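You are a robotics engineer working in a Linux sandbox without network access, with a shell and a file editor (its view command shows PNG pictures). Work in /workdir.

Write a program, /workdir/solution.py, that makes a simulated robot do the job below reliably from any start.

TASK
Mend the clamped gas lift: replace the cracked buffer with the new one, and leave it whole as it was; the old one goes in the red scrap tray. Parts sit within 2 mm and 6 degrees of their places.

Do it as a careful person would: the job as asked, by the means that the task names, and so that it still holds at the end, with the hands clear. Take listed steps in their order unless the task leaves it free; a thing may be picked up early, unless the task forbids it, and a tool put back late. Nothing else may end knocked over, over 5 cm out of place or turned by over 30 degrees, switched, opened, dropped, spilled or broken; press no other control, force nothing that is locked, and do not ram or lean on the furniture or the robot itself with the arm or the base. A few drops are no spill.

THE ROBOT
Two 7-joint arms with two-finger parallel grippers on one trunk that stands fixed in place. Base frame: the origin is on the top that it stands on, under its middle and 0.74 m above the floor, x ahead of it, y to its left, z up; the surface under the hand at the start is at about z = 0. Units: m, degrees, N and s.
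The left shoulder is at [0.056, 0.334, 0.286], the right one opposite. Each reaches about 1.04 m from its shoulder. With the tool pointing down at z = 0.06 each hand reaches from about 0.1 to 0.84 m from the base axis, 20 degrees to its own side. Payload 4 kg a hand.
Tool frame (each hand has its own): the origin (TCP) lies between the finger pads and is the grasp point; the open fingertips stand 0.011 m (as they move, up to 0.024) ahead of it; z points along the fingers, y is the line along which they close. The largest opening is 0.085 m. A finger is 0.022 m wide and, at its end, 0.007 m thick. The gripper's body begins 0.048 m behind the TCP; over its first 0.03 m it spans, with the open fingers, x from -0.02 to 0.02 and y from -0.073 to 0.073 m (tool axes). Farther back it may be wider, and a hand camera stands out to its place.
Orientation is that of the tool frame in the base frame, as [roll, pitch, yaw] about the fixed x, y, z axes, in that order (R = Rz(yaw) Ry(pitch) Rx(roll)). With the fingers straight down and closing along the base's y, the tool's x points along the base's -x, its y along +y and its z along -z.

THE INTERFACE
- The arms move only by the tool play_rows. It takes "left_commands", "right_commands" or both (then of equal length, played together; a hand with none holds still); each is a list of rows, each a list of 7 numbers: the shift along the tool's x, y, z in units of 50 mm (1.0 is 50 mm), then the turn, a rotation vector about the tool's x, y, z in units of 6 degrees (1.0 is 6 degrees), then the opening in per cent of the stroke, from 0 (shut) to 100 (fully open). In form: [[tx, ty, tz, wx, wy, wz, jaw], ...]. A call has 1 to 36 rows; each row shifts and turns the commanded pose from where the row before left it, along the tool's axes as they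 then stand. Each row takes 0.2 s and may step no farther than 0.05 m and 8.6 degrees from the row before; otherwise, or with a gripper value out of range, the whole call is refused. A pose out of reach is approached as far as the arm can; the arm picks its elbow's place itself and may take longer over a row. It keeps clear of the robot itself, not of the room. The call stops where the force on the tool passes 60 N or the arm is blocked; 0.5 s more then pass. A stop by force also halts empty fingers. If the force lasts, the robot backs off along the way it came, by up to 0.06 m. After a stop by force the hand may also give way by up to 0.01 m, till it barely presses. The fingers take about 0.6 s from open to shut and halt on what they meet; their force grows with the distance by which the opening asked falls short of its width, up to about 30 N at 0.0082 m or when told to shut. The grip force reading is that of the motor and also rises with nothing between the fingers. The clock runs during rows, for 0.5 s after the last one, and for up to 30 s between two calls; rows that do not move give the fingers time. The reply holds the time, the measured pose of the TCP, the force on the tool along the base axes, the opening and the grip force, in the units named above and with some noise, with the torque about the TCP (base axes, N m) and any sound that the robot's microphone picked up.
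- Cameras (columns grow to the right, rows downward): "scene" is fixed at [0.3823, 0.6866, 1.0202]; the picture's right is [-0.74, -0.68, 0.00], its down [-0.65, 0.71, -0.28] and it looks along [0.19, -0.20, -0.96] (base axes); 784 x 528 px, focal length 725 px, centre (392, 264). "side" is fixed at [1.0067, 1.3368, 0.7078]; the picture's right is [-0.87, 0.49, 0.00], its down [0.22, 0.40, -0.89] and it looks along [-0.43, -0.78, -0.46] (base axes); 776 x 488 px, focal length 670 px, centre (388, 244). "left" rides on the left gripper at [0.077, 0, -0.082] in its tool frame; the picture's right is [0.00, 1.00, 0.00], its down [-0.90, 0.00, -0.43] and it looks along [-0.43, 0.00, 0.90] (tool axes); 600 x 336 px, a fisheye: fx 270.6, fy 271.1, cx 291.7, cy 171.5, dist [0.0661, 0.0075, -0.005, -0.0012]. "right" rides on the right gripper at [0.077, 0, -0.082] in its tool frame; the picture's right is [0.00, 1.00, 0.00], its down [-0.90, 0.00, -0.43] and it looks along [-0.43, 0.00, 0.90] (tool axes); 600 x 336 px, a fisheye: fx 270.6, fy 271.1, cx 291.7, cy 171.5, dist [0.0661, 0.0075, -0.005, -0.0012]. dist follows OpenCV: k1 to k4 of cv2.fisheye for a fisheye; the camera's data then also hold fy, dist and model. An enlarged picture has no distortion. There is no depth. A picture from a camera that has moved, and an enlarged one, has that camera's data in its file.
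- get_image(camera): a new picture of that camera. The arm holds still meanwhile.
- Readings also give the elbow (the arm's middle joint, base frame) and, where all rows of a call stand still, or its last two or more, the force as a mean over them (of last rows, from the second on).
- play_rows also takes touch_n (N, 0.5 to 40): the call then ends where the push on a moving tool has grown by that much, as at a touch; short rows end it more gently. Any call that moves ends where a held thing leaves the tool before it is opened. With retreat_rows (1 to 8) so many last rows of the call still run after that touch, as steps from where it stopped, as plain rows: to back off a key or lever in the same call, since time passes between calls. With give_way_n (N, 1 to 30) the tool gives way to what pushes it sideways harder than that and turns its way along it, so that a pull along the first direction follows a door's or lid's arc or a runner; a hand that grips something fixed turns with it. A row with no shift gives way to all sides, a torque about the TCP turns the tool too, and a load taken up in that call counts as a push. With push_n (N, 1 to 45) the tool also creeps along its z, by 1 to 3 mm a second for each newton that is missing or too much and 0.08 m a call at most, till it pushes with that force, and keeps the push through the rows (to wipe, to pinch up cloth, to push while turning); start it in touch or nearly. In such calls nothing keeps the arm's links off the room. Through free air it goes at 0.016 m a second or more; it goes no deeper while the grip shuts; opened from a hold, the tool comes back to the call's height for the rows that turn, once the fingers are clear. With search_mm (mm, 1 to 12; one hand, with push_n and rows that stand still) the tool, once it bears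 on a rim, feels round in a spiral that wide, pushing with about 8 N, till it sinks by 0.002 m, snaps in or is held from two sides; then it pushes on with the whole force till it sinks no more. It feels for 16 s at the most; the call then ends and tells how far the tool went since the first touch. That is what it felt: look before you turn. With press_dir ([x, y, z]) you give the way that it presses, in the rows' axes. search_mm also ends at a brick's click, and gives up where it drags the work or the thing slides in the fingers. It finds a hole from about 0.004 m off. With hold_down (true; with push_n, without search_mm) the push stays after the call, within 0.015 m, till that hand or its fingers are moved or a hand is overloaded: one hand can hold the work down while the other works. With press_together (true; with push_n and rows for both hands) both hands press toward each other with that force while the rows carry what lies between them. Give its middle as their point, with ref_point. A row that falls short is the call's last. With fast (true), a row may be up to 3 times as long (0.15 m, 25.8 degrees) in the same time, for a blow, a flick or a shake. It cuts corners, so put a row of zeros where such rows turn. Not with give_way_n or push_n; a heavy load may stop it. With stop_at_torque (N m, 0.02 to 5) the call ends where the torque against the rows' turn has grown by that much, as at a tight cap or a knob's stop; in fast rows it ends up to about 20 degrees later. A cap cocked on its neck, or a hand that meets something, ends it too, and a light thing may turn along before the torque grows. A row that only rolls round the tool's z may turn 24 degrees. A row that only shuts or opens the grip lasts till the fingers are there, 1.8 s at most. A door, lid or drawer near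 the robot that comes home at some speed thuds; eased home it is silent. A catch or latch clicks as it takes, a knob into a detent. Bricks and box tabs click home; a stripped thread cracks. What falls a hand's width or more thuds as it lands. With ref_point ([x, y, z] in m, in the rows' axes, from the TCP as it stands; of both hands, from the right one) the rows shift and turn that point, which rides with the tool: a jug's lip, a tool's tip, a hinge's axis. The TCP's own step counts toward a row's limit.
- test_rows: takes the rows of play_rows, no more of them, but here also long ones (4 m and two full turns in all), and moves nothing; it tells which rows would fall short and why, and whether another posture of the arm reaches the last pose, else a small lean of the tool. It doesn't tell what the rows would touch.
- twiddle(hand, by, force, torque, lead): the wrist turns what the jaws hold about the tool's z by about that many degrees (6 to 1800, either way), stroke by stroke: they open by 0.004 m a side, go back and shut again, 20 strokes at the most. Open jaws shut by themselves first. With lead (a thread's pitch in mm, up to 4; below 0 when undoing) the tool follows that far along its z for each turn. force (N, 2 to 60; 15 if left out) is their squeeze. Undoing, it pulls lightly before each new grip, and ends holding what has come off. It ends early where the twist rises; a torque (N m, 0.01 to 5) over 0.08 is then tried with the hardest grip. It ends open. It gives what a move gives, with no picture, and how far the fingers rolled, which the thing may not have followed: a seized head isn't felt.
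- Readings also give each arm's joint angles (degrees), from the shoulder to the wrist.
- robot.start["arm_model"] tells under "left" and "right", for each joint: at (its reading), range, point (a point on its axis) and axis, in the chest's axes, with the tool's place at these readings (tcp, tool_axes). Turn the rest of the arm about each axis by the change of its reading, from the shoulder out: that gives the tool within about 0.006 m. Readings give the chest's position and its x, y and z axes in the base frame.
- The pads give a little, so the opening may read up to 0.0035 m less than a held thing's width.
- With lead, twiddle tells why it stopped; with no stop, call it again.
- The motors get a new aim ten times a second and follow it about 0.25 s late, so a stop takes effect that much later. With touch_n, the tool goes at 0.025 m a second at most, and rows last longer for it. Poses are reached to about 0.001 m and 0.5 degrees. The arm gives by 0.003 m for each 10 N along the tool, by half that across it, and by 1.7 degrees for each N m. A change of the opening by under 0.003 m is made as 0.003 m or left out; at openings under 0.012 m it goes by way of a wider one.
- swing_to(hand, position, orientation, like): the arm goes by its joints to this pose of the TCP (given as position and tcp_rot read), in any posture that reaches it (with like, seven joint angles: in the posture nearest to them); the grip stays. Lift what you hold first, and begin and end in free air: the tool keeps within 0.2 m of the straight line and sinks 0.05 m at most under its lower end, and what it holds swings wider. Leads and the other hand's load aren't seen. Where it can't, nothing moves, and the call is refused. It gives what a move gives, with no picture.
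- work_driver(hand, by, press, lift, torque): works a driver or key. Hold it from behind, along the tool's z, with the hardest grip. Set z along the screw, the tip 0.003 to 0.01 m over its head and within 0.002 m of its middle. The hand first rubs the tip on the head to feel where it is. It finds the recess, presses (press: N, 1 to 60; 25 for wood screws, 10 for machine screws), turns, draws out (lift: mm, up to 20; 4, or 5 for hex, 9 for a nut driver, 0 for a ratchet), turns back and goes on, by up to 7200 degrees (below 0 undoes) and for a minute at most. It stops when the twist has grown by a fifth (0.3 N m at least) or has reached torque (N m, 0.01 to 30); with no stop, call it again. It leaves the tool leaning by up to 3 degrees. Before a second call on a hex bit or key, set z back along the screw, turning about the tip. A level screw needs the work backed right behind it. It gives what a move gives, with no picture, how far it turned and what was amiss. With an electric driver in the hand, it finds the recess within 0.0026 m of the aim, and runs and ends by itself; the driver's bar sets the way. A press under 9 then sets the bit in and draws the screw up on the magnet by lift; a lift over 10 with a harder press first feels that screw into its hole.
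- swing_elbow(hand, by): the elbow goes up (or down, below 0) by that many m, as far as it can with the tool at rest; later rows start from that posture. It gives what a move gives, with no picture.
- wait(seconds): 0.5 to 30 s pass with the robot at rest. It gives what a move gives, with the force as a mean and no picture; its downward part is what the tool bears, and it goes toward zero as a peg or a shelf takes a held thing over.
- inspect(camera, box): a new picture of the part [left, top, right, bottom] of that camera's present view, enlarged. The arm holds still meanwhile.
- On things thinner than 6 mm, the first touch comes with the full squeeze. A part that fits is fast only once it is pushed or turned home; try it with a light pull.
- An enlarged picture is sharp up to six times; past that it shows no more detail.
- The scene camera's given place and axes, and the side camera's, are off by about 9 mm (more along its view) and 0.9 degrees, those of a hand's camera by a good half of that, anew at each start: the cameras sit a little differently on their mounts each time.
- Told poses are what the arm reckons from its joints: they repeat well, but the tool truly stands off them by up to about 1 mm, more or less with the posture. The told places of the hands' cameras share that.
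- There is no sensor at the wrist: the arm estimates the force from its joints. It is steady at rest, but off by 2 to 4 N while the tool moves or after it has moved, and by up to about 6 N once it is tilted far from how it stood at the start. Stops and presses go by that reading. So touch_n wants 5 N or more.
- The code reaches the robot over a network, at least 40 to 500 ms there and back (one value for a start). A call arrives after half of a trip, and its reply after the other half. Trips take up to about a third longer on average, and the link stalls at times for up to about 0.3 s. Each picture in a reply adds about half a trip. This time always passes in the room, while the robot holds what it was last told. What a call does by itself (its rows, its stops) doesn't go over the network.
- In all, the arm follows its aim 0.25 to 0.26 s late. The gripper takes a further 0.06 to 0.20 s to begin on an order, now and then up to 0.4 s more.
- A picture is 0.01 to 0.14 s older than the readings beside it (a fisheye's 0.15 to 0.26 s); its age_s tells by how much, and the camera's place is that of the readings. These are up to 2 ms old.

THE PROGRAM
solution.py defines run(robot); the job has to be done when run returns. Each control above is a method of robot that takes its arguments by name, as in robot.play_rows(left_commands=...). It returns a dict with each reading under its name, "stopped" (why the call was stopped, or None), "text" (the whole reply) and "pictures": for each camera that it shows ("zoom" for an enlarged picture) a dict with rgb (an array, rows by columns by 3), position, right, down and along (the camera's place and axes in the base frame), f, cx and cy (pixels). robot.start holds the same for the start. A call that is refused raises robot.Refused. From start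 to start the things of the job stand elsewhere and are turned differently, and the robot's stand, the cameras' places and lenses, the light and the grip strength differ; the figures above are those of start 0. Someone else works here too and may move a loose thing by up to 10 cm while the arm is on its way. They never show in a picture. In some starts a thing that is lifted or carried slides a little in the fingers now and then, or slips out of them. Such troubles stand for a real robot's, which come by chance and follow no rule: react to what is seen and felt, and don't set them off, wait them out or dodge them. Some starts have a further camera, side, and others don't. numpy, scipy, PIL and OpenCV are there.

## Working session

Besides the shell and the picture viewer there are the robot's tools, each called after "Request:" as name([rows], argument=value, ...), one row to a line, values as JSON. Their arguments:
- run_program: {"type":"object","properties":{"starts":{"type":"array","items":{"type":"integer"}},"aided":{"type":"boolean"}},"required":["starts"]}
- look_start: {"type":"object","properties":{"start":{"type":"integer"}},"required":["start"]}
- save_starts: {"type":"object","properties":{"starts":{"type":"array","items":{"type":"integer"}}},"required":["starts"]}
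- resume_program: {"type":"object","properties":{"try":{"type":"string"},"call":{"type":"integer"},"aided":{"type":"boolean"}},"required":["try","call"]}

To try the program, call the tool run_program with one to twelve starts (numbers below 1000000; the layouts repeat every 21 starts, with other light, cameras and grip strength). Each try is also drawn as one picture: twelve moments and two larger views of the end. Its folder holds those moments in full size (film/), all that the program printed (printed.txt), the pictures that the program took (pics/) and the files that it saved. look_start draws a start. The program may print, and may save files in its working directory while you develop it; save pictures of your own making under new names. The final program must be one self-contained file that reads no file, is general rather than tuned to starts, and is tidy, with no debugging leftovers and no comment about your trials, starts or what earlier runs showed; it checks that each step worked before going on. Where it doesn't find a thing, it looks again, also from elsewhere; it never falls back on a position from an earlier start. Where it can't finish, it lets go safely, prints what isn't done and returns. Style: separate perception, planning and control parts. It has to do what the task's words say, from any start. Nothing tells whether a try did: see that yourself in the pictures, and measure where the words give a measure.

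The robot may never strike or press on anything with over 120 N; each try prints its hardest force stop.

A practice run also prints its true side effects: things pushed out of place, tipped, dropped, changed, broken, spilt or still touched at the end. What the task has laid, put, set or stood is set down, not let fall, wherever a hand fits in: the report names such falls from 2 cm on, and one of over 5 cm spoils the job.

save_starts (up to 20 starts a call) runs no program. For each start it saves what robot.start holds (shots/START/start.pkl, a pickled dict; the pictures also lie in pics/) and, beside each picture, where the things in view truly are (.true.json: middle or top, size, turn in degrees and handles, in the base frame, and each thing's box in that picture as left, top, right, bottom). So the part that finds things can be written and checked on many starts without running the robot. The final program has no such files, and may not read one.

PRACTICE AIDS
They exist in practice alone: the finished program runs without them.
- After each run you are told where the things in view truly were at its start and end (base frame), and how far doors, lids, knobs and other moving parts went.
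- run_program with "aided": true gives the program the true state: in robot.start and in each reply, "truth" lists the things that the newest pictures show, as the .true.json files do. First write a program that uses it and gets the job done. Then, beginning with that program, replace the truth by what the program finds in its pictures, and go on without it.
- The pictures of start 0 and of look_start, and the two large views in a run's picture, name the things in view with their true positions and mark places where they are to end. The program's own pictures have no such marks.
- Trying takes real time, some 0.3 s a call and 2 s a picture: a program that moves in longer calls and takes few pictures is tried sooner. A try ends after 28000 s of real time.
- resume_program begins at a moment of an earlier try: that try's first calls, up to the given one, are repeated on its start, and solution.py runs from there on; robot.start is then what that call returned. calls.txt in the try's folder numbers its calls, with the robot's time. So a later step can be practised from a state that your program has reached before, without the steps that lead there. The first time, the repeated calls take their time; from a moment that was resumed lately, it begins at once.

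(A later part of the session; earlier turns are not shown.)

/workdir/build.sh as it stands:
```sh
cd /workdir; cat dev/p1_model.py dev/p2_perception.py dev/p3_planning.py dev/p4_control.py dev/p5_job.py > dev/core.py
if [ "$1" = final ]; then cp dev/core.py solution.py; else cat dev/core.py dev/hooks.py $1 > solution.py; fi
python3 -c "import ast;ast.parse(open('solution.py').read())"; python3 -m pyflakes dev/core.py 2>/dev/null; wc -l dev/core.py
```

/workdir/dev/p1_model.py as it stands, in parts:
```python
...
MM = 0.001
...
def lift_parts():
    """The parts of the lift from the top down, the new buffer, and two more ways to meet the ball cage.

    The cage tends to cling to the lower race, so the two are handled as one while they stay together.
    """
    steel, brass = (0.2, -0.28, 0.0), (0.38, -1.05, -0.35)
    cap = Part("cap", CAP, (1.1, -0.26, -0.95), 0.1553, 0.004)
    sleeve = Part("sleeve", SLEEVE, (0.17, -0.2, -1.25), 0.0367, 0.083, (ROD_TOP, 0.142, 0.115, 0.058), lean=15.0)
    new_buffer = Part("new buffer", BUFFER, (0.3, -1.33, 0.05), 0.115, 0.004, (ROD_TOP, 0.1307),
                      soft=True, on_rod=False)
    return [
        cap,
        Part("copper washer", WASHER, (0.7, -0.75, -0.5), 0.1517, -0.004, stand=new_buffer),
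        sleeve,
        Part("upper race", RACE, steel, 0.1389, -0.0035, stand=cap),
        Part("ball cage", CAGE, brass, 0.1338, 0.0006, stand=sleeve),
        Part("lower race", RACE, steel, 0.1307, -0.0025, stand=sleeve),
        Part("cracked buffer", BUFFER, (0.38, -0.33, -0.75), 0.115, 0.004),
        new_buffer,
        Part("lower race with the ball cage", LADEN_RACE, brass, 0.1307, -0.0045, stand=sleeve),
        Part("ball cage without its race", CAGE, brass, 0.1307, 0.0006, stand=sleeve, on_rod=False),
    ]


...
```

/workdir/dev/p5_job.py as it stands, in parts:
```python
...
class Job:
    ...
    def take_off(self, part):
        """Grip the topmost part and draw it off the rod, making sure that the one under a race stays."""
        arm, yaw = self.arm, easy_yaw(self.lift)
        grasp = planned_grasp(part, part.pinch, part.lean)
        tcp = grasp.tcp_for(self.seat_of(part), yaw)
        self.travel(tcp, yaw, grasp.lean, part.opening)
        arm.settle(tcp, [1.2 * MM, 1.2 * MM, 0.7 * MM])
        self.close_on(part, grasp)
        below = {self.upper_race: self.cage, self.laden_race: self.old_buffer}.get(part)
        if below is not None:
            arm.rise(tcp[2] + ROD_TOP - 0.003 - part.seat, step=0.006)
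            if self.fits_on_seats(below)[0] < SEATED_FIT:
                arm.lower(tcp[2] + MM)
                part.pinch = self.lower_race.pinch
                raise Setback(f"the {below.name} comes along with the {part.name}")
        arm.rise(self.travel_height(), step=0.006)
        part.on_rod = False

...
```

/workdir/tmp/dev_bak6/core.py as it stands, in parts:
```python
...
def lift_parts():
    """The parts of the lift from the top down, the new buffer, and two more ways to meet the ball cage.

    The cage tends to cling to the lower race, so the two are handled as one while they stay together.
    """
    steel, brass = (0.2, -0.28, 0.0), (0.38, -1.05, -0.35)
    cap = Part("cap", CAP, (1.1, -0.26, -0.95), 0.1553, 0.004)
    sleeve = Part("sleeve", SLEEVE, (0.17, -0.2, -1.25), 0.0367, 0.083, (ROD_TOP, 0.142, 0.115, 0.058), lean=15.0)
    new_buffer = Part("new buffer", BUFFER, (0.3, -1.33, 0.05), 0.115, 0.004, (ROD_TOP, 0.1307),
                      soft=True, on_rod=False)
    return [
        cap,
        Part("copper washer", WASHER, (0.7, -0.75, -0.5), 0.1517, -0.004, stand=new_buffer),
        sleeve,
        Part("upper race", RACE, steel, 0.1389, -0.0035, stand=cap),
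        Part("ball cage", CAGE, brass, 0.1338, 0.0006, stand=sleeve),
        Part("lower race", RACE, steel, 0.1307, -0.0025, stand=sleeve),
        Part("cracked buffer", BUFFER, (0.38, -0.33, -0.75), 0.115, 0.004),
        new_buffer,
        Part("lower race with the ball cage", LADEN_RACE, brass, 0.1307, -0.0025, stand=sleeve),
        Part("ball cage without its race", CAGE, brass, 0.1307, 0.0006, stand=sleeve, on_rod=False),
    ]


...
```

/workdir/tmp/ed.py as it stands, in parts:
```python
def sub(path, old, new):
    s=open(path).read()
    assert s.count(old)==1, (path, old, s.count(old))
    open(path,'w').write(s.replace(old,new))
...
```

```bash
cd /workdir; cat dev/p3_planning.py dev/p4_control.py
```

```text
# =============================================================================
# Planning: reach, room for the hand, places to stand parts on
# =============================================================================

TRAVEL = 0.207      # height of the TCP at which the fingers pass over everything
SWING_SAG = 0.058   # the hand may sink this much while the arm changes its posture
AMPLE_ROOM = 0.012
DRAG = 0.035        # how far a ring that lies badly is dragged
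LEANING_TURN = 1650  # lean times turn off the arm's plane, beyond which the wrist swings too wide


def bearing(place):
    return np.degrees(np.arctan2(place[1] - SHOULDER[1], place[0] - SHOULDER[0]))


def easy_yaw(place):
    """The yaw that keeps the camera on the robot's side and the wrist off its stop."""
    return bearing(place) - 22


def outward(place):
    return at_height(place - SHOULDER, 0.0) / flat_distance(place, SHOULDER)


def wrist_of(tcp, yaw, lean):
    return tcp - facing(yaw, lean)[:, 2] * WRIST_TO_TCP


def within_reach(tcp, yaw, lean):
    """The pose drawn back towards the shoulder as far as the arm's length asks."""
    tcp = np.array(tcp, float)
    while np.linalg.norm(wrist_of(tcp, yaw, lean) - SHOULDER) > UPPER_ARM + FOREARM - 0.012:
        tcp -= 0.002 * outward(tcp)
    return tcp


def comfortable(tcp, yaw, lean):
    """Whether the arm holds this pose with its elbow up, neither stretched nor folded, and its wrist bent."""
    span = wrist_of(tcp, yaw, lean) - SHOULDER
    length = np.linalg.norm(span)
    if not 0.30 < length < UPPER_ARM + FOREARM - 0.012:
        return False
    dip = np.arccos((length ** 2 + FOREARM ** 2 - UPPER_ARM ** 2) / (2 * length * FOREARM))
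    pitch = np.arcsin(span[2] / length) - dip
    ahead = outward(span + SHOULDER)
    forearm, fingers = np.cos(pitch) * ahead + np.sin(pitch) * UP, facing(yaw, lean)[:, 2]
    return forearm @ fingers < np.cos(np.radians(14)) and fingers @ ahead < forearm @ ahead


def room_for_hand(obstacles, tcp, yaw, lean, opening):
    """The hand's least distance from the obstacles; negative where it would run into one."""
    if len(obstacles) == 0:
        return np.inf
    x, y, z = ((obstacles - tcp) @ facing(yaw, lean)).T[..., None]
    x_from, x_to, y_from, y_to, front = hand_boxes(opening).T
    gaps = np.stack([np.maximum(x_from - x, x - x_to), np.maximum(y_from - abs(y), abs(y) - y_to), z - front])
    return (np.linalg.norm(np.maximum(gaps, 0), axis=0) + np.minimum(gaps.max(axis=0), 0)).min()


def fits(obstacles, part, place, grasp, yaw):
    """Whether the hand can take a part this way without winding up the wrist or touching anything."""
    pose = grasp.tcp_for(place, yaw), yaw, grasp.lean
    return (easy_yaw(place) - 312 < yaw < easy_yaw(place) + 5 and comfortable(*pose)
            and room_for_hand(obstacles, *pose, part.opening) > -0.002)


def tall(obstacles):
    """Those obstacles that are known to stand high. The height of the others is only an upper bound."""
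    return obstacles[obstacles[:, 2] > Bench.LOW + 0.005]


def plan_hand(obstacles, place, grasps, opening, spurned=()):
    """The grasp and yaw with which the hand fits best at a place. Returns them and the room left.

    Earlier grasps are preferred, and yaws unlike those in `spurned`.
    """
    near = obstacles[flat_distance(obstacles, place) < 0.14]
    options = []
    for rank, grasp in enumerate(grasps):
        for turn in np.arange(0, 310, 7.5):
            yaw = easy_yaw(place) - turn
            pose = grasp.tcp_for(place, yaw), yaw, grasp.lean
            if abs((yaw - bearing(place)) * grasp.lean) < LEANING_TURN and comfortable(*pose):
                room = min(room_for_hand(near, *pose, opening), AMPLE_ROOM)
                clash = max(0.003 - room_for_hand(tall(near), *pose, opening), 0)
                alike = sum(abs((yaw - other + 90) % 180 - 90) < 25 for other in spurned)
                options.append((room - 4 * clash - 0.004 * rank - 0.006 * alike - 4e-6 * turn, grasp, yaw, room))
                if room == AMPLE_ROOM and not alike:
                    break
    if not options:
        return None, None, -np.inf
    return max(options, key=lambda option: option[0])[1:]


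def plan_drag(obstacles, place):
    """How a fingertip can drag a ring to where it lies freer: first and last TCP, yaw and opening, or None."""
    near = obstacles[flat_distance(obstacles, place) < 0.2]
    paths = [np.linspace(place, end, 3) for end in circle(place, DRAG, place[2], 16)]
    paths.sort(key=lambda path: -sum(flat_distance(near, spot).min(initial=1) for spot in path))
    fingers = [(0.0, 0.0)] + [(opening, side * (opening / 2 + 0.003))
                              for opening in (0.05, FULL_OPENING) for side in (-1, 1)]
    for path, (opening, aside), turn in product(paths[:8], fingers, np.arange(0, 310, 7.5)):
        yaw = easy_yaw(place) - turn
        tcps = path - facing(yaw) @ [0, aside, fingertip(opening)]
        idle_tip = tcps - facing(yaw) @ [0, aside, 0]
        if (all(comfortable(tcp, yaw, 0) and room_for_hand(tall(near), tcp, yaw, 0, opening) > 0 for tcp in tcps)
                and all(opening == 0 or flat_distance(near, tip).min(initial=1) > 0.015 for tip in idle_tip)):
            return tcps[0], tcps[-1], yaw, opening
    return None


def plan_parking(bench, obstacles, part, grasp, keep_from, other_hand):
    """A bare place to stand the part on, and the yaw for that.

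    Places are the better, the more room they have, and the farther they are from the
    bench's edges and from the points in `keep_from`.
    """
    cells = bench.cells[::3, ::3]
    room = bench.distance_from(~bench.bare)[::3, ::3] - part.solid.radius
    inland = bench.distance_from(bench.beyond())[::3, ::3]
    apart = np.min([flat_distance(cells, point) for point in keep_from], axis=0)
    radius = flat_distance(cells, SHOULDER)
    merit = (np.minimum(room, 0.034) + 0.3 * np.minimum(inland, 0.07) + 0.25 * np.minimum(apart, 0.14)
             - 0.1 * np.maximum(radius - 0.58, 0) + (-0.01 if part.solid is SLEEVE else 0.01) * radius)
    usable = (room > 0.008) & (radius > 0.37) & (radius < 0.68) & (flat_distance(cells, other_hand) > 0.23)
    plans = []
    for _ in range(25):
        if not usable.any():
            break
        place = cells[np.unravel_index(np.where(usable, merit, -1).argmax(), merit.shape)].copy()
        _, yaw, left = plan_hand(obstacles, place, [grasp], part.opening)
        plans.append((left, place, yaw))
        if left >= 0.7 * AMPLE_ROOM:
            break
        usable &= flat_distance(cells, place) > 0.02
    left, place, yaw = max(plans, key=lambda plan: plan[0], default=(-1, None, None))
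    if left < 0:
        raise Failure(f"there is no free place for the {part.name}")
    return place, yaw


def lookouts(lift, around=None):
    """Poses (TCP, yaw) from which the bench shows, those over `around` first."""
    ahead = outward(lift)
    poses = [] if around is None else [(at_height(around + shift * ahead, 0.26), 0) for shift in (0.04, -0.06)]
    poses += [(at_height(lift - back * ahead, z), turn)
              for turn in (0, 180, 90) for back, z in ((0.0, 0.24), (0.14, 0.32), (0.27, 0.32))]
    return [(within_reach(tcp, 0, 0), easy_yaw(tcp) - turn) for tcp, turn in poses]


# =============================================================================
# Control: the left arm, its fingers and its camera
# =============================================================================

class Dropped(Setback):
    """The load has left the fingers."""


class Arm:
    """Moves the left hand and keeps account of the pose that it is told to hold."""

    def __init__(self, robot):
        self.robot = robot
        self.reply = robot.start
        self.lens = robot.start["pictures"]["left"]
        self.opening = min(self.width, FULL_OPENING)
        self.load_width = None
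        self._aim_where_it_is()

    @property
    def position(self):
        return np.array(self.reply["left_position"], float)

    @property
    def axes(self):
        return Rotation.from_euler("xyz", self.reply["left_tcp_rot"], degrees=True).as_matrix()

    @property
    def width(self):
        return self.reply["left_gripper_width"]

    @property
    def loaded(self):
        return self.load_width is not None

    @property
    def push(self):
        """How hard the hand presses down."""
        return self.reply["left_force"][2]

    def heard(self, *sounds):
        lines = [line for line in self.reply["text"].splitlines() if line.startswith("heard")]
        return any(sound in line for sound in sounds for line in lines)

    def _aim_where_it_is(self):
        self.aim, self.aim_axes, self.drift = self.position, self.axes, np.zeros(3)
        across, fingers = self.aim_axes[:, 1], self.aim_axes[:, 2]
        yaw = np.degrees(np.arctan2(-across[0], across[1]))
        wound = bearing(self.aim) - 176 - self.reply["left_joint angles"][6]
        self.yaw = yaw + 360 * round((wound - yaw) / 360)
        self.lean = np.degrees(np.arcsin(fingers @ np.cross(across, UP)))

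    def _play(self, rows, **options):
        """Play rows; tells whether they ran to their end."""
        for first in range(0, len(rows), 36):
            self.reply = self.robot.play_rows(left_commands=rows[first:first + 36], **options)
            if self.reply["stopped"]:
                self._aim_where_it_is()
            if self.loaded and (not self.grips(self.load_width) or "left the tool" in (self.reply["stopped"] or "")):
                self.load_width = None
                raise Dropped("it left the fingers")
            if self.reply["stopped"]:
                return False
        return True

    def _row(self, shift=(0, 0, 0), turn=(0, 0, 0)):
        return [*(float(s) / 0.05 for s in shift), *(float(t) / 6 for t in turn), 100 * self.opening / FULL_OPENING]

    def move(self, position=None, yaw=None, lean=None, opening=None, step=0.04, rest=0, **options):
        """Move the aim along a straight line; tells whether nothing stopped it."""
        position = self.aim if position is None else np.array(position, float)
        start = np.array([self.yaw, self.lean])
        end = np.array([self.yaw if yaw is None else yaw, self.lean if lean is None else lean])
        self.opening = self.opening if opening is None else float(opening)
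        mismatch = np.degrees(Rotation.from_matrix(self.aim_axes.T @ facing(*start)).magnitude())
        count = int(np.ceil(max(np.linalg.norm(position - self.aim) / step, np.linalg.norm(end - start) / 7, 1)))
        targets = [facing(*start)] * int(mismatch > 1) + [facing(*angles) for angles in
                                                       np.linspace(start, end, count + 1)[1:]]
        rows, shift = [], (position - self.aim - self.drift) / len(targets)
        for target in targets:
            turn = Rotation.from_matrix(self.aim_axes.T @ target).as_rotvec(degrees=True)
            turn *= min(1, 8.4 / max(np.linalg.norm(turn), 1e-9))
            rows.append(self._row(self.aim_axes.T @ shift, turn))
            self.aim_axes = self.aim_axes @ Rotation.from_rotvec(turn, degrees=True).as_matrix()
        self.aim, self.drift, (self.yaw, self.lean) = position, np.zeros(3), end
        return self._play(rows + [self._row()] * rest, **options)

    def go(self, position, yaw=None, lean=None, opening=None, step=0.04, rest=0):
        """Move through free air and make sure of arriving. The next move makes up for half of what is left."""
        position = np.array(position, float)
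        yaw, lean = self.yaw if yaw is None else yaw, self.lean if lean is None else lean
        for _ in range(3):
            if not self.move(position, yaw, lean, opening, step, rest):
                raise Setback("the arm was stopped on its way")
            askew = Rotation.from_matrix(self.aim_axes.T @ self.axes).as_rotvec(degrees=True)
            if np.linalg.norm(self.position - position) < 3 * MM and np.linalg.norm(askew) < 0.8:
                self.drift = (self.position - position) / 2
                self.aim_axes = self.aim_axes @ Rotation.from_rotvec(askew / 2, degrees=True).as_matrix()
                return
            self._play([self._row()] * 2)
            self._aim_where_it_is()
        raise Setback("the arm doesn't get to where it should")

    def rise(self, z, step=0.04):
        """Go straight up to this height, or as near it as the arm reaches."""
        if self.aim[2] < z - MM:
            self.go(within_reach(at_height(self.aim, z), self.yaw, self.lean), step=step)

    def settle(self, target, tolerance):
        """Come down on a point until it is met within `tolerance`, per axis. Tells what error is left."""
        self.go(target + 0.007 * UP, step=0.006)
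        allowance = -0.6 * self.drift
        for attempt in range(5):
            if attempt:
                self.move(target + allowance + 0.005 * UP, step=0.005)
            self.move(target + allowance, step=0.003, rest=1)
            error = target - self.position
            if (np.abs(error) < tolerance).all():
                break
            allowance += np.clip(0.7 * error, -1.5 * MM, 1.5 * MM)
        return error

    def lower(self, z, step=0.004, **options):
        """Aim straight down for this height. Tells how far above it the hand stays."""
        self.move(at_height(self.aim, z), step=step, rest=1, **options)
        return self.position[2] - z

    def get_past(self, z, probe):
        """Aim gently `probe` below a height at which the load may catch; tells whether it got past."""
        if self.position[2] > z + 0.008:
            self.lower(z + 0.003, step=0.006)
        self.lower(z - probe, step=0.002)
        return self.position[2] < z - 1.3 * MM

    def feel_height(self, expected):
        """The TCP's height where the hand, coming down, rests lightly on something near `expected`."""
        for z in expected + np.arange(3, -12, -3) * MM:
            if self.lower(z, step=0.003) > 2.2 * MM:
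                return self.position[2]
        raise Setback("the fingers feel nothing where they should")

    def grips(self, width):
        """Whether the fingers bear on something of about this width."""
        least = max(0.65 * width, self.opening + 0.7 * MM)
        return least < self.width < width + 0.6 * MM and self.reply["left_grasp_force"] > 1.2

    def grip(self, width, opening):
        """Close to this opening; tells whether something of that width is held."""
        self.opening = opening
        self._play([self._row()] * 6)
        self.load_width = width if self.grips(width) else None
        return self.loaded

    def release(self, opening):
        self.load_width = None
        self.opening = float(opening)
        self._play([self._row()] * 3)

    def swing(self, position, yaw, lean, joints):
        """Rise, and go over a position in the posture nearest to these joint angles."""
        z = self.aim[2] + SWING_SAG
        if not self.move(within_reach(at_height(self.aim, z), self.yaw, self.lean), step=0.02):
            raise Setback("the arm was stopped on its way")
        position = within_reach(at_height(position, z), yaw, lean)
        angles = Rotation.from_matrix(facing(yaw, lean)).as_euler("xyz", degrees=True)
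        try:
            self.reply = self.robot.swing_to(hand="left", position=[float(v) for v in position],
                                             orientation=[float(v) for v in angles],
                                             like=[float(v) for v in joints])
        except self.robot.Refused as refusal:
            raise Setback("the arm can't change its posture here") from refusal
        if self.reply["stopped"]:
            self._aim_where_it_is()
            raise Setback("the arm was stopped while changing its posture")
        self.aim, self.aim_axes, self.drift = position, facing(yaw, lean), np.zeros(3)
        self.yaw, self.lean = yaw, lean

    def regain_posture(self):
        """Bring elbow and wrist back to the middle of their ranges if they have strayed."""
        joints = self.reply["left_joint angles"]
        if abs(joints[2]) > 30 or joints[3] < 12 or abs(joints[4]) > 80 or joints[5] > 110:
            heading, yaw = bearing(self.aim), easy_yaw(self.aim)
            self.swing(self.aim, yaw, self.lean, [-heading, 45, 0, 70, 0, 65, heading - 176 - yaw])

    def wide_shot(self):
        return Shot(self.robot.get_image(camera="left")["pictures"]["left"], self.position)

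    def close_shot(self, mount, points):
        """An enlarged picture that takes in these points."""
        view = View(self.lens, self.position + self.axes @ mount.offset, self.axes @ mount.axes)
        pixels = view.project(points)
        side = np.clip(np.ptp(pixels, axis=0).max(), 100, view.size.min() - 2)
        corner = np.clip((pixels.min(axis=0) + pixels.max(axis=0) - side) / 2, 0, view.size - side - 1)
        box = [int(v) for v in (*corner, *(corner + side))]
        return Shot(self.robot.inspect(camera="left", box=box)["pictures"]["zoom"], self.position)
```

```bash
cd /workdir/tmp; cat ed.py; python3 - <<'EOF'
from ed import *
sub(m, "brass, 0.1307, -0.0045, stand=sleeve", "brass, 0.1307, -0.0025, stand=sleeve")
sub(j, "part.pinch = self.lower_race.pinch", "part.pinch = min(part.pinch + MM, 0.0)")
EOF
cd ..; sh build.sh; cat ov.sh ov2.sh; cat dev/p2_perception.py
```

```text
def sub(path, old, new):
    s=open(path).read()
    assert s.count(old)==1, (path, old, s.count(old))
    open(path,'w').write(s.replace(old,new))
m,p,pl,c,j=['/workdir/dev/'+n for n in ('p1_model.py','p2_perception.py','p3_planning.py','p4_control.py','p5_job.py')]
h='/workdir/dev/hooks.py'
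1634 dev/core.py
for r in runs/$1*; do echo $r; grep -E 'INJECT|SETBACK|REFUS|False|calls|Stop|could|Trace|Error' $r/printed.txt | grep -v -E 'injected|ledge False' | sed 's/ q \[.*//; s/lower race with the ball cage/PAIR/g; s/ aim \[[^]]*\]//; s/bearing r/r/g; s/ball cage/cage/g' | cut -c1-${2:-170} | head -${3:-14}; done
for r in runs/$1*; do echo $r; grep -E 'INJECT|SETBACK|REFUS|DRAG|RIGHT|calls|Stop|could|Trace|Error' $r/printed.txt | grep -v -E 'injected|ledge False' | sed 's/ q \[.*//; s/lower race with the ball cage/PAIR/g; s/ aim \[[^]]*\]//; s/bearing r/r/g; s/array//g; s/SETBACK in //; s/Not done.*//' | cut -c1-${2:-150} | head -${3:-14}; done
# =============================================================================
# Perception: cameras, edge fitting, colour search and the map of the bench
# =============================================================================

GOOD_FIT = 0.36
SEATED_FIT = 0.3
GOOD_MATCH = 0.25


def tones(rgb):
    """Colour as log(red / green), log(blue / green) and log(green), so that light only adds to it."""
    logs = np.log(rgb.astype(np.float32) + 8)
    return np.stack([logs[..., 0] - logs[..., 1], logs[..., 2] - logs[..., 1], logs[..., 1]], axis=-1)


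def likeness(seen, tone):
    """From 1 to 0: how near the tones `seen` are to `tone`, both taken against the bench's."""
    spread = max(0.12, 0.33 * np.hypot(tone[0], tone[1]))
    return np.exp(-0.5 * (((seen - tone) / [spread, spread, 0.55]) ** 2).sum(axis=-1))


def sample(image, pixels):
    """The image at these (column, row) positions; zero outside it."""
    grid = np.asarray(pixels, np.float32).reshape(-1, pixels.shape[-2], 2)
    return cv2.remap(image, grid, None, cv2.INTER_LINEAR).reshape(*pixels.shape[:-1], -1)


def picture_axes(picture):
    return np.column_stack([picture["right"], picture["down"], picture["along"]])


class View:
    """A picture with the pose of its camera."""

    def __init__(self, picture, position=None, axes=None):
        self.rgb = np.ascontiguousarray(picture["rgb"])
        self.position = np.array(picture["position"], float) if position is None else position
        self.axes = picture_axes(picture) if axes is None else axes
        self.focal = np.array([picture["f"], picture.get("fy", picture["f"])], float)
        self.centre = np.array([picture["cx"], picture["cy"]], float)
        self.fisheye = np.array(picture["dist"], float) if picture.get("model") == "fisheye" else None
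        self.size = np.array(self.rgb.shape[1::-1])
        self._edges = {}

    def project(self, points):
        local = (np.asarray(points) - self.position) @ self.axes
        if self.fisheye is None:
            return local[..., :2] / np.maximum(local[..., 2:], 1e-4) * self.focal + self.centre
        radius = np.maximum(np.linalg.norm(local[..., :2], axis=-1, keepdims=True), 1e-9)
        angle = np.arctan2(radius, local[..., 2:])
        bent = angle * np.polyval([*self.fisheye[::-1], 1], np.minimum(angle, 1.4) ** 2)
        return local[..., :2] * bent / radius * self.focal + self.centre

    def point_at(self, pixel, z):
        """The point at height z that shows at this pixel."""
        ray = (pixel - self.centre) / self.focal
        if self.fisheye is not None:
            ray = cv2.fisheye.undistortPoints(ray.reshape(1, 1, 2), np.eye(3), self.fisheye)[0, 0]
        ray = self.axes @ [*ray, 1]
        return self.position + ray * (z - self.position[2]) / ray[2]

    def contains(self, pixels):
        return ((pixels > 2) & (pixels < self.size - 3)).all(axis=-1)

    def pixels_per_m(self, point):
        return self.focal[0] / np.linalg.norm(point - self.position)

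    def tones_at(self, points):
        return tones(sample(cv2.GaussianBlur(self.rgb, (0, 0), 0.7), self.project(points)))

    def edge_field(self, blur):
        """Per pixel, the edge's strength (0 to 1) times the cosine and sine of twice its normal's angle."""
        blur = round(blur, 1)
        if blur not in self._edges:
            logs = cv2.GaussianBlur(np.log(self.rgb.astype(np.float32) + 20), (0, 0), blur)
            dx = cv2.Sobel(logs, -1, 1, 0, scale=0.31 * blur)
            dy = cv2.Sobel(logs, -1, 0, 1, scale=0.31 * blur)
            xx, yy, xy = (np.einsum("ijk,ijk->ij", a, b) for a, b in ((dx, dx), (dy, dy), (dx, dy)))
            contrast = np.sqrt(xx + yy) + 1e-6
            self._edges[blur] = np.dstack([xx - yy, 2 * xy]) / (contrast * (contrast + 0.15))[..., None]
        return self._edges[blur]


@dataclass
class Shot:
    """A picture of the hand's camera and where the TCP was meanwhile."""

    picture: dict
    tcp: np.ndarray


class Mount:
    """Where the camera sits on the hand."""

    OFFSET = np.array([0.077, 0.0, -0.0815])
    AXES = np.array([[0, 1, 0], [-0.9028, 0, -0.4301], [-0.4301, 0, 0.9028]]).T

    def __init__(self, shift=np.zeros(3), twist=np.zeros(3)):
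        self.offset, self.twist = self.OFFSET + shift, twist
        self.axes = self.AXES @ Rotation.from_rotvec(twist).as_matrix()

    def tool_axes(self, shot):
        return picture_axes(shot.picture) @ self.AXES.T

    def view(self, shot, tool=None):
        tool = self.tool_axes(shot) if tool is None else tool
        return View(shot.picture, shot.tcp + tool @ self.offset, tool @ self.axes)

    def clear_sight(self, shot, points, margin):
        """Which points show ahead of the fingers and of a load that stands `margin` out from their middle."""
        sight = (points - shot.tcp) @ self.tool_axes(shot) - self.offset
        return sight[..., 0] * (0.028 - self.offset[2]) > (margin - self.offset[0]) * sight[..., 2]


def expected_edges(view, solid, origin, axes, spacing):
    """A solid's edge points that show in the view, from its origin, and their directions as in `edge_field`."""
    points, tangents = solid.edges(np.linalg.solve(axes, view.position - origin), spacing)
    points, tangents = points @ axes.T, tangents @ axes.T
    pixels = view.project(origin + points)
    along = view.project(origin + points + 0.1 * MM * tangents) - pixels
    angle = 2 * np.arctan2(along[:, 1], along[:, 0])
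    inside = view.contains(pixels)
    return points[inside], -np.column_stack([np.cos(angle), np.sin(angle)])[inside]


def edge_scores(view, origins, points, directions, step):
    """For origins that lie about `step` apart, how well the picture shows the edge points from each."""
    nearest = (origins.mean(axis=0) + points)[points[:, 2].argmax()]
    field = view.edge_field(max(1.0, 0.6 * step * view.pixels_per_m(nearest)))
    found = sample(field, view.project(origins[:, None] + points))
    return np.maximum((found * directions).sum(axis=-1), 0).mean(axis=-1)


def fit_solid(view, solid, guess, reach, depth=0.0, axes=np.eye(3)):
    """Lay a solid's edges on those of the picture, within `reach` sideways and `depth` in height.

    Returns the solid's origin and the fit's score, from 0 to 1.
    """
    origin, score = np.array(guess, float), 0.0
    top = axes @ UP * solid.height
    step = max(reach / 14, 0.3 * MM)
    across, deep = int(np.ceil(reach / step)), int(np.ceil(depth / step / 4))
    for _ in range(25):
        points, directions = expected_edges(view, solid, origin, axes, max(MM, 2 * step))
        if len(points) < 20:
            return origin, 0.0
        sight = origin + top - view.position
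        steps = np.mgrid[-across:across + 1, -across:across + 1, -deep:deep + 1].reshape(3, -1).T
        trials = origin + step * (steps * [1, 1, 0] + 4 * steps[:, 2:] * sight / sight[2])
        scores = edge_scores(view, trials, points, directions, step)
        best = scores.argmax()
        origin, score = trials[best], float(scores[best])
        if across > 2 or np.abs(steps[best]).max() < 2:
            if step < 0.06 * MM:
                break
            step *= 0.55
        across, deep = 2, 2 * min(deep, 1)
    return origin, score


def fit_grasp(mount, shot, part, grasp, opening):
    """How the part lies in the fingers, found from how it lay before. Returns that and the fit's score."""
    tool, solid = facing(0, grasp.lean), part.solid
    view = mount.view(Shot(shot.picture, np.zeros(3)), tool)
    pivot = UP * max(part.pinch, 0)
    share = (opening + 0.3 * MM) / part.width
    squash = np.diag([1, max(share, 0.8) if share < 0.88 else 1, 1])  # the rest is the give of the pads

    def tilted(tilt):
        return Rotation.from_euler("y", grasp.slant + tilt, degrees=True).as_matrix() @ squash

    def fit(tilt, middle, reach):
        axes = tilted(tilt)
        depth = 0 if part.soft else reach  # a squashed part's size tells little of its distance
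        origin, score = fit_solid(view, solid, middle - axes @ pivot, reach, depth, axes)
        return score, tilt, origin + axes @ pivot, origin

    def search(tilt, middle):
        axes = tilted(tilt)
        trials = middle + np.mgrid[-14:15, 0:1, -24:25].reshape(3, -1).T * MM
        trials = trials[(trials - pivot)[:, 2] + solid.height > -grasp.finger_depth(part)]
        edges = expected_edges(view, solid, middle - axes @ pivot, axes, 2 * MM)
        return fit(tilt, trials[edge_scores(view, trials - axes @ pivot, *edges, MM).argmax()], 2 * MM)

    def merit(trial):
        return trial[0] - (0.015 if part.thin else 0.006) * min(abs(trial[1]), 6)

    def refine(trial):
        for step in (3.0, 3.0, 1.5, 0.7, 0.3):
            trial = max([trial] + [fit(trial[1] + turn, trial[2], 0.9 * MM) for turn in (-step, step)], key=merit)
        return trial

    before = tool @ grasp.origin + tilted(0) @ pivot
    best = refine(fit(0.0, before, 2 * MM))
    if best[0] < 1.3 * GOOD_FIT:
        trials = sorted((search(tilt, before) for tilt in np.arange(-32.0, 33, 4)), key=merit)
        slid = max(map(refine, trials[-3:]), key=merit)
        best = slid if merit(slid) > merit(best) + 0.04 else best
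    score, tilt, _, origin = best
    return Grasp(tool.T @ origin * [1, 0, 1], grasp.lean + tilt, grasp.slant), score


def calibrate(shots, solid, origin):
    """The camera's mount and the solid's place from shots all round it; its height is taken as given.

    Returns those and the largest misfit of a shot.
    """
    unknown = np.r_[np.zeros(6), origin[:2]]
    mark = UP * (solid.height - 0.02)

    def seen_from(shot, values):
        view = Mount(values[:3], values[3:6]).view(shot)
        return view.axes.T @ (at_height(values[6:], origin[2]) + mark - view.position)

    def misfits(values, sights):
        errors = np.array([seen_from(shot, values) for shot in shots]) - sights
        rays = sights / np.linalg.norm(sights, axis=1)[:, None]
        return errors - 0.8 * rays * (errors * rays).sum(axis=1)[:, None]

    def residuals(values, sights):
        return np.r_[misfits(values, sights).ravel() / (0.2 * MM), values[:3] / (5 * MM), values[3:6] / 0.008]

    for reach in (18 * MM, 3 * MM, 1 * MM):
        views = [Mount(unknown[:3], unknown[3:6]).view(shot) for shot in shots]
        fits = [fit_solid(view, solid, at_height(unknown[6:], origin[2]), reach, reach)[0] for view in views]
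        sights = np.array([view.axes.T @ (fit + mark - view.position) for view, fit in zip(views, fits)])
        unknown = least_squares(residuals, unknown, args=(sights,), x_scale=MM, loss="soft_l1", f_scale=2).x
    worst = np.linalg.norm(misfits(unknown, sights), axis=1).max()
    return Mount(unknown[:3], unknown[3:6]), at_height(unknown[6:], origin[2]), worst


def spot_lift(view):
    """Rough places of what looks like a red cap on a black sleeve, the likeliest first."""
    picture = tones(cv2.GaussianBlur(view.rgb, (0, 0), 0.7))
    usual = np.median(picture.reshape(-1, 3), axis=0)
    red = (picture[..., 0] - usual[0] > 0.55).astype(np.uint8)
    count, _, stats, centres = cv2.connectedComponentsWithStats(red)
    found = []
    for i in range(1, count):
        top = view.point_at(centres[i], CAP_TOP - 0.012)
        size = np.sqrt(stats[i, cv2.CC_STAT_AREA] * 4 / np.pi) / view.pixels_per_m(top)
        if top[2] > view.position[2] or not 0.016 < size < 0.040 or flat_distance(top, SHOULDER) > 0.85:
            continue
        sleeve = np.vstack([circle(top, 0.020, 0.145)] + [circle(top, 0.01, z, 6) for z in (0.05, 0.07, 0.09)])
        dark = np.mean(view.tones_at(sleeve)[:, 2] < usual[2] - 0.3)
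        if dark > 0.7:
            found.append((dark, at_height(top, 0.0)))
    return [place for _, place in sorted(found, key=lambda item: -item[0])]


class Bench:
    """A map of the bench round the lift: which cells are bare, as far as the pictures showed."""

    CELL = 0.002
    LOW = 0.035   # what isn't bare is taken to be this high
    SLOPE = 1.5   # wide areas that aren't bench may rise this steeply, as the leaflet does

    def __init__(self, lift):
        offsets = np.mgrid[-250:150, -250:150].transpose(1, 2, 0) * self.CELL
        self.cells = np.dstack([offsets + lift[:2], np.full(offsets.shape[:2], lift[2])])
        self.bare = np.zeros(offsets.shape[:2], bool)
        self.z = lift[2]
        self.tone = None

    def shadow(self, eye, place, radius, height):
        """The cells that an upright cylinder covers or hides from `eye`."""
        hidden = np.zeros_like(self.bare)
        for z in np.linspace(0, height, 2 + int(height / 0.02)):
            scale = (eye[2] - self.z) / (eye[2] - self.z - z)
            hidden |= flat_distance(self.cells, eye[:2] + (place[:2] - eye[:2]) * scale) < radius * scale
        return hidden

    def learn_tone(self, view, seen):
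        """Take the bench's colour from the blue that fills much of a view."""
        colours = view.tones_at(self.cells)[seen]
        blueness = colours[:, 1] - colours[:, 0]
        self.tone = np.median(colours[blueness > np.percentile(blueness, 85) - 0.06], axis=0)

    def update(self, view, seen):
        """Enter a view. A steep look overrules what was known; a slanting one can only show cells bare."""
        colours = view.tones_at(self.cells) - self.tone
        red, blue, light = np.moveaxis(colours, -1, 0)
        bare = (np.hypot(red, blue) < 0.13) & (np.abs(blue - red) < 0.1) & (np.abs(light) < 0.7)
        bare = cv2.medianBlur(bare.astype(np.uint8), 3).astype(bool)
        steep = flat_distance(self.cells, view.position) < 0.62 * (view.position[2] - self.z)
        self.bare[seen & steep] = False
        self.bare |= bare & seen

    def mark(self, place, radius, bare):
        self.bare[flat_distance(self.cells, place) < radius] = bare

    def distance_from(self, cells):
        return cv2.distanceTransform((~cells).astype(np.uint8), cv2.DIST_L2, 5) * self.CELL

    def beyond(self):
        """The wide areas that aren't bench: the floor, the leaflet and what wasn't seen."""
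        return self.distance_from(self.distance_from(self.bare) > 0.07) < 0.07

    def lies_beyond(self, points):
        rows, columns = np.round((points - self.cells[0, 0])[:, :2] / self.CELL).astype(int).T
        return self.beyond()[rows, columns]

    def heights(self):
        return np.where(self.bare, 0.0, np.maximum(self.LOW, self.SLOPE * self.distance_from(~self.beyond())))

    def match(self, view, seen, tone, z, inside, around):
        """For each cell, by how much more the shape `inside` has the tone at height z than its border `around`."""
        alike = likeness(view.tones_at(self.cells + z * UP) - self.tone, tone).astype(np.float32) * seen
        means, shares = [], []
        for kernel in (inside, around):
            kernel = (kernel / kernel.sum()).astype(np.float32)
            shares.append(cv2.filter2D(seen.astype(np.float32), -1, kernel, borderType=cv2.BORDER_CONSTANT))
            means.append(cv2.filter2D(alike, -1, kernel, borderType=cv2.BORDER_CONSTANT) / (shares[-1] + 1e-3))
        return (means[0] - means[1]) * np.minimum(1, np.minimum(*shares) / 0.5)

    def find_part(self, view, seen, part, level=0.0):
        """Rough places of round patches with the part's colour and size, `level` above the bench, and their scores."""
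        radius, z = part.solid.radius, level + 0.8 * part.solid.height
        distance = np.hypot(*np.mgrid[-22:23, -22:23]) * self.CELL
        inside = (distance < radius - MM) & (distance > 0.35 * radius)
        around = (distance > radius + 3 * MM) & (distance < radius + 9 * MM)
        scores = self.match(view, seen, part.tone, z, inside, around)
        scores -= 0.4 * self.match(view, seen, (0, 0, 0), z, inside, around)
        scores[self.distance_from(~self.beyond()) > 0.005] = 0
        peaks = (scores == cv2.dilate(scores, np.ones((9, 9), np.uint8))) & (scores > GOOD_MATCH)
        return list(zip(self.cells[peaks] + level * UP, scores[peaks]))

    def find_tray(self, view, seen):
        """The likeliest place of the tray and the score of that find."""
        offsets = np.mgrid[-48:49, -48:49].transpose(1, 2, 0) * self.CELL
        finds = []
        for turn in np.arange(0, 180, 10):
            out = Tray(np.zeros(3), turn).outside(offsets)
            scores = self.match(view, seen, TRAY_TONE, 0.8 * TRAY_RIM, (out < 0) & (out > -0.02),
                                (out > 0.002) & (out < 0.014))
            cell = np.unravel_index(scores.argmax(), scores.shape)
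            finds.append((Tray(self.cells[cell].copy(), turn), scores[cell]))
        return max(finds, key=lambda find: find[1])
```

Request:
run_program(starts=[159,160,161,162,163,164,165,166,168,169,170,171], aided=true)

```text
start 159: the program ran to its end; ended at 490 s after 319 calls; force stops 0; side effects: none; picture: runs/073_start159/film.png
truly, at the start (base frame, m): new buffer middle [0.583, 0.404, 0.008], turned 111.0 degrees; outer sleeve middle [0.708, 0.508, 0.094], turned -135.0 degrees; copper washer middle [0.708, 0.508, 0.153], turned -135.0 degrees; retaining cap middle [0.708, 0.508, 0.163], turned -135.0 degrees; scrap tray top [0.475, 0.346, 0.004], turned -135.0 degrees; red scrap tray middle [0.475, 0.346, 0.013], turned -135.0 degrees
truly, at the end (base frame, m): new buffer middle [0.708, 0.509, 0.123], turned -165.0 degrees; outer sleeve middle [0.708, 0.508, 0.094], turned -136.0 degrees; copper washer middle [0.708, 0.508, 0.153], turned -53.0 degrees; retaining cap middle [0.708, 0.508, 0.163], turned 143.0 degrees; cracked buffer middle [0.477, 0.345, 0.012], turned -148.0 degrees; scrap tray top [0.475, 0.346, 0.004], turned -135.0 degrees; red scrap tray middle [0.475, 0.346, 0.013], turned -135.0 degrees; leaflet middle [0.724, 0.295, 0.133], turned -137.0 degrees

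start 160: the program ran to its end; ended at 606 s after 336 calls; force stops 0; side effects: none; picture: runs/073_start160/film.png
truly, at the start (base frame, m): new buffer middle [0.544, 0.426, 0.008], turned -91.0 degrees; outer sleeve middle [0.708, 0.508, 0.094], turned -135.0 degrees; copper washer middle [0.708, 0.508, 0.153], turned -135.0 degrees; retaining cap middle [0.708, 0.508, 0.163], turned -135.0 degrees; scrap tray top [0.475, 0.346, 0.004], turned -135.0 degrees; red scrap tray middle [0.475, 0.346, 0.013], turned -135.0 degrees
truly, at the end (base frame, m): new buffer middle [0.708, 0.508, 0.123], turned 42.0 degrees; outer sleeve middle [0.707, 0.508, 0.094], turned -142.0 degrees; copper washer middle [0.708, 0.508, 0.153], turned -74.0 degrees; retaining cap middle [0.708, 0.508, 0.163], turned -122.0 degrees; cracked buffer middle [0.475, 0.345, 0.012], turned -161.0 degrees; scrap tray top [0.475, 0.346, 0.004], turned -135.0 degrees; red scrap tray middle [0.475, 0.346, 0.013], turned -135.0 degrees; leaflet middle [0.71, 0.249, 0.133], turned -131.0 degrees

start 161: the program ran to its end; ended at 507 s after 319 calls; force stops 0; side effects: none; picture: runs/073_start161/film.png
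truly, at the start (base frame, m): new buffer middle [0.59, 0.47, 0.008], turned -155.0 degrees; outer sleeve middle [0.708, 0.508, 0.094], turned -135.0 degrees; copper washer middle [0.708, 0.508, 0.153], turned -135.0 degrees; retaining cap middle [0.708, 0.508, 0.163], turned -135.0 degrees; scrap tray top [0.475, 0.346, 0.004], turned -135.0 degrees
truly, at the end (base frame, m): new buffer middle [0.708, 0.508, 0.123], turned -156.0 degrees; outer sleeve middle [0.708, 0.508, 0.094], turned -136.0 degrees; copper washer middle [0.708, 0.508, 0.153], turned -151.0 degrees; retaining cap middle [0.708, 0.508, 0.163], turned -120.0 degrees; cracked buffer middle [0.476, 0.344, 0.012], turned -163.0 degrees; scrap tray top [0.475, 0.346, 0.004], turned -135.0 degrees; red scrap tray middle [0.475, 0.346, 0.013], turned -135.0 degrees; leaflet middle [0.746, 0.279, 0.133], turned -135.0 degrees

start 162: the program ran to its end; ended at 520 s after 317 calls; force stops 0; side effects: none; picture: runs/073_start162/film.png
truly, at the start (base frame, m): new buffer middle [0.494, 0.481, 0.008], turned -172.0 degrees; outer sleeve middle [0.708, 0.508, 0.094], turned -135.0 degrees; copper washer middle [0.708, 0.508, 0.153], turned -135.0 degrees; retaining cap middle [0.708, 0.508, 0.163], turned -135.0 degrees; scrap tray top [0.581, 0.409, 0.004], turned -68.0 degrees; red scrap tray middle [0.581, 0.409, 0.013], turned -68.0 degrees
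truly, at the end (base frame, m): new buffer middle [0.708, 0.508, 0.123], turned -130.0 degrees; outer sleeve middle [0.708, 0.508, 0.094], turned -136.0 degrees; copper washer middle [0.708, 0.508, 0.153], turned 176.0 degrees; retaining cap middle [0.708, 0.508, 0.163], turned 142.0 degrees; cracked buffer middle [0.582, 0.409, 0.012], turned 91.0 degrees; scrap tray top [0.582, 0.409, 0.004], turned -68.0 degrees; red scrap tray middle [0.582, 0.409, 0.013], turned -68.0 degrees; leaflet middle [0.73, 0.265, 0.133], turned -137.0 degrees

start 163: the program ran to its end; ended at 570 s after 329 calls; force stops 0; side effects: none; picture: runs/073_start163/film.png
truly, at the start (base frame, m): new buffer middle [0.615, 0.599, 0.008], turned -61.0 degrees; outer sleeve middle [0.673, 0.473, 0.094], turned -135.0 degrees; copper washer middle [0.673, 0.473, 0.153], turned -135.0 degrees; retaining cap middle [0.673, 0.473, 0.163], turned -135.0 degrees; scrap tray top [0.504, 0.351, 0.004], turned 63.0 degrees; red scrap tray middle [0.504, 0.351, 0.013], turned 63.0 degrees; leaflet middle [0.659, 0.225, 0.133], turned -130.0 degrees
truly, at the end (base frame, m): new buffer middle [0.672, 0.473, 0.123], turned -23.0 degrees; outer sleeve middle [0.672, 0.473, 0.094], turned -135.0 degrees; copper washer middle [0.673, 0.473, 0.153], turned 80.0 degrees; retaining cap middle [0.673, 0.473, 0.163], turned 141.0 degrees; cracked buffer middle [0.506, 0.348, 0.012], turned 66.0 degrees; scrap tray top [0.504, 0.351, 0.004], turned 63.0 degrees; red scrap tray middle [0.504, 0.351, 0.013], turned 63.0 degrees; leaflet middle [0.659, 0.225, 0.133], turned -130.0 degrees

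start 164: the program ran to its end; ended at 550 s after 317 calls; force stops 0; side effects: none; picture: runs/073_start164/film.png
truly, at the start (base frame, m): new buffer middle [0.592, 0.596, 0.008], turned 101.0 degrees; outer sleeve middle [0.708, 0.508, 0.094], turned -135.0 degrees; copper washer middle [0.708, 0.508, 0.153], turned -135.0 degrees; retaining cap middle [0.708, 0.508, 0.163], turned -135.0 degrees; scrap tray top [0.594, 0.376, 0.004], turned -130.0 degrees
truly, at the end (base frame, m): new buffer middle [0.708, 0.509, 0.123], turned -29.0 degrees; outer sleeve middle [0.707, 0.509, 0.094], turned -137.0 degrees; copper washer middle [0.708, 0.508, 0.153], turned 92.0 degrees; retaining cap middle [0.708, 0.508, 0.163], turned 142.0 degrees; cracked buffer middle [0.594, 0.375, 0.012], turned -153.0 degrees; scrap tray top [0.594, 0.376, 0.004], turned -130.0 degrees; red scrap tray middle [0.594, 0.376, 0.013], turned -130.0 degrees; leaflet middle [0.756, 0.289, 0.133], turned -132.0 degrees

start 165: the program ran to its end; ended at 476 s after 314 calls; force stops 0; side effects: none; picture: runs/073_start165/film.png
truly, at the start (base frame, m): new buffer middle [0.661, 0.393, 0.008], turned -88.0 degrees; outer sleeve middle [0.708, 0.508, 0.094], turned -135.0 degrees; copper washer middle [0.708, 0.508, 0.153], turned -135.0 degrees; retaining cap middle [0.708, 0.508, 0.163], turned -135.0 degrees; scrap tray top [0.549, 0.509, 0.004], turned 153.0 degrees
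truly, at the end (base frame, m): new buffer middle [0.708, 0.508, 0.123], turned -56.0 degrees; outer sleeve middle [0.708, 0.508, 0.094], turned -135.0 degrees; copper washer middle [0.708, 0.508, 0.153], turned -121.0 degrees; retaining cap middle [0.708, 0.508, 0.163], turned -128.0 degrees; cracked buffer middle [0.551, 0.509, 0.012], turned 133.0 degrees; scrap tray top [0.549, 0.509, 0.004], turned 153.0 degrees; red scrap tray middle [0.549, 0.509, 0.013], turned 153.0 degrees; leaflet middle [0.76, 0.288, 0.133], turned -135.0 degrees

start 166: the program ran to its end; ended at 550 s after 314 calls; force stops 0; side effects: none; picture: runs/073_start166/film.png
truly, at the start (base frame, m): new buffer middle [0.571, 0.501, 0.008], turned 77.0 degrees; outer sleeve middle [0.708, 0.508, 0.094], turned -135.0 degrees; copper washer middle [0.708, 0.508, 0.153], turned -135.0 degrees; retaining cap middle [0.708, 0.508, 0.163], turned -135.0 degrees; scrap tray top [0.475, 0.346, 0.004], turned -135.0 degrees; red scrap tray middle [0.475, 0.346, 0.013], turned -135.0 degrees
truly, at the end (base frame, m): new buffer middle [0.708, 0.508, 0.123], turned 72.0 degrees; outer sleeve middle [0.708, 0.508, 0.094], turned -135.0 degrees; copper washer middle [0.708, 0.508, 0.153], turned -142.0 degrees; retaining cap middle [0.708, 0.508, 0.163], turned -121.0 degrees; cracked buffer middle [0.475, 0.345, 0.012], turned -148.0 degrees; scrap tray top [0.474, 0.346, 0.004], turned -135.0 degrees; red scrap tray middle [0.474, 0.346, 0.013], turned -135.0 degrees; leaflet middle [0.756, 0.281, 0.133], turned -134.0 degrees

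start 168: the program ran to its end; ended at 447 s after 380 calls; force stops 0; side effects: none; picture: runs/073_start168/film.png
truly, at the start (base frame, m): new buffer middle [0.555, 0.419, 0.008], turned 96.0 degrees; outer sleeve middle [0.708, 0.508, 0.094], turned -135.0 degrees; copper washer middle [0.708, 0.508, 0.153], turned -135.0 degrees; retaining cap middle [0.708, 0.508, 0.163], turned -135.0 degrees; scrap tray top [0.606, 0.536, 0.004], turned -151.0 degrees
truly, at the end (base frame, m): new buffer middle [0.708, 0.508, 0.123], turned 152.0 degrees; bearing race middle [0.708, 0.508, 0.133], turned -119.0 degrees; ball cage middle [0.597, 0.523, 0.014], turned -26.0 degrees; bearing race middle [0.62, 0.393, 0.016], turned -130.0 degrees; outer sleeve middle [0.424, 0.296, 0.058], turned -156.0 degrees; copper washer middle [0.609, 0.537, 0.02], turned 169.0 degrees; retaining cap middle [0.619, 0.393, 0.007], turned -130.0 degrees; cracked buffer middle [0.608, 0.537, 0.012], turned 170.0 degrees; scrap tray top [0.605, 0.536, 0.004], turned -151.0 degrees; red scrap tray middle [0.605, 0.536, 0.013], turned -151.0 degrees; leaflet middle [0.712, 0.251, 0.133], turned -137.0 degrees

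start 169: the program ran to its end; ended at 545 s after 320 calls; force stops 0; side effects: none; picture: runs/073_start169/film.png
truly, at the start (base frame, m): new buffer middle [0.617, 0.452, 0.008], turned -166.0 degrees; outer sleeve middle [0.708, 0.508, 0.094], turned -135.0 degrees; copper washer middle [0.708, 0.508, 0.153], turned -135.0 degrees; retaining cap middle [0.708, 0.508, 0.163], turned -135.0 degrees; scrap tray top [0.47, 0.406, 0.004], turned 114.0 degrees; red scrap tray middle [0.47, 0.406, 0.013], turned 114.0 degrees
truly, at the end (base frame, m): new buffer middle [0.708, 0.509, 0.123], turned -74.0 degrees; outer sleeve middle [0.708, 0.508, 0.094], turned -135.0 degrees; copper washer middle [0.707, 0.508, 0.153], turned -142.0 degrees; retaining cap middle [0.708, 0.508, 0.163], turned 142.0 degrees; cracked buffer middle [0.469, 0.406, 0.012], turned 93.0 degrees; scrap tray top [0.47, 0.406, 0.004], turned 114.0 degrees; red scrap tray middle [0.47, 0.406, 0.013], turned 114.0 degrees; leaflet middle [0.684, 0.235, 0.133], turned -130.0 degrees

start 170: the program ran to its end; ended at 560 s after 327 calls; force stops 0; side effects: none; picture: runs/073_start170/film.png
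truly, at the start (base frame, m): new buffer middle [0.615, 0.541, 0.008], turned 100.0 degrees; outer sleeve middle [0.708, 0.508, 0.094], turned -135.0 degrees; copper washer middle [0.708, 0.508, 0.153], turned -135.0 degrees; retaining cap middle [0.708, 0.508, 0.163], turned -135.0 degrees; scrap tray top [0.505, 0.464, 0.004], turned 50.0 degrees; red scrap tray middle [0.505, 0.464, 0.013], turned 50.0 degrees; leaflet middle [0.688, 0.262, 0.133], turned -132.0 degrees
truly, at the end (base frame, m): new buffer middle [0.708, 0.509, 0.123], turned 161.0 degrees; outer sleeve middle [0.708, 0.508, 0.094], turned -136.0 degrees; copper washer middle [0.708, 0.508, 0.153], turned 150.0 degrees; retaining cap middle [0.708, 0.508, 0.163], turned -128.0 degrees; cracked buffer middle [0.506, 0.462, 0.012], turned -149.0 degrees; scrap tray top [0.505, 0.464, 0.004], turned 50.0 degrees; red scrap tray middle [0.505, 0.464, 0.013], turned 50.0 degrees; leaflet middle [0.688, 0.262, 0.133], turned -132.0 degrees

start 171: the program ran to its end; ended at 532 s after 326 calls; force stops 0; side effects: none; picture: runs/073_start171/film.png
truly, at the start (base frame, m): new buffer middle [0.567, 0.5, 0.008], turned 52.0 degrees; outer sleeve middle [0.708, 0.508, 0.094], turned -135.0 degrees; copper washer middle [0.708, 0.508, 0.153], turned -135.0 degrees; retaining cap middle [0.708, 0.508, 0.163], turned -135.0 degrees; scrap tray top [0.475, 0.346, 0.004], turned -135.0 degrees
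truly, at the end (base frame, m): new buffer middle [0.708, 0.508, 0.123], turned 51.0 degrees; outer sleeve middle [0.708, 0.508, 0.094], turned -136.0 degrees; copper washer middle [0.708, 0.508, 0.153], turned -120.0 degrees; retaining cap middle [0.708, 0.508, 0.163], turned -120.0 degrees; cracked buffer middle [0.476, 0.344, 0.012], turned -163.0 degrees; scrap tray top [0.475, 0.346, 0.004], turned -135.0 degrees; red scrap tray middle [0.475, 0.346, 0.013], turned -135.0 degrees; leaflet middle [0.715, 0.305, 0.133], turned -137.0 degrees
```

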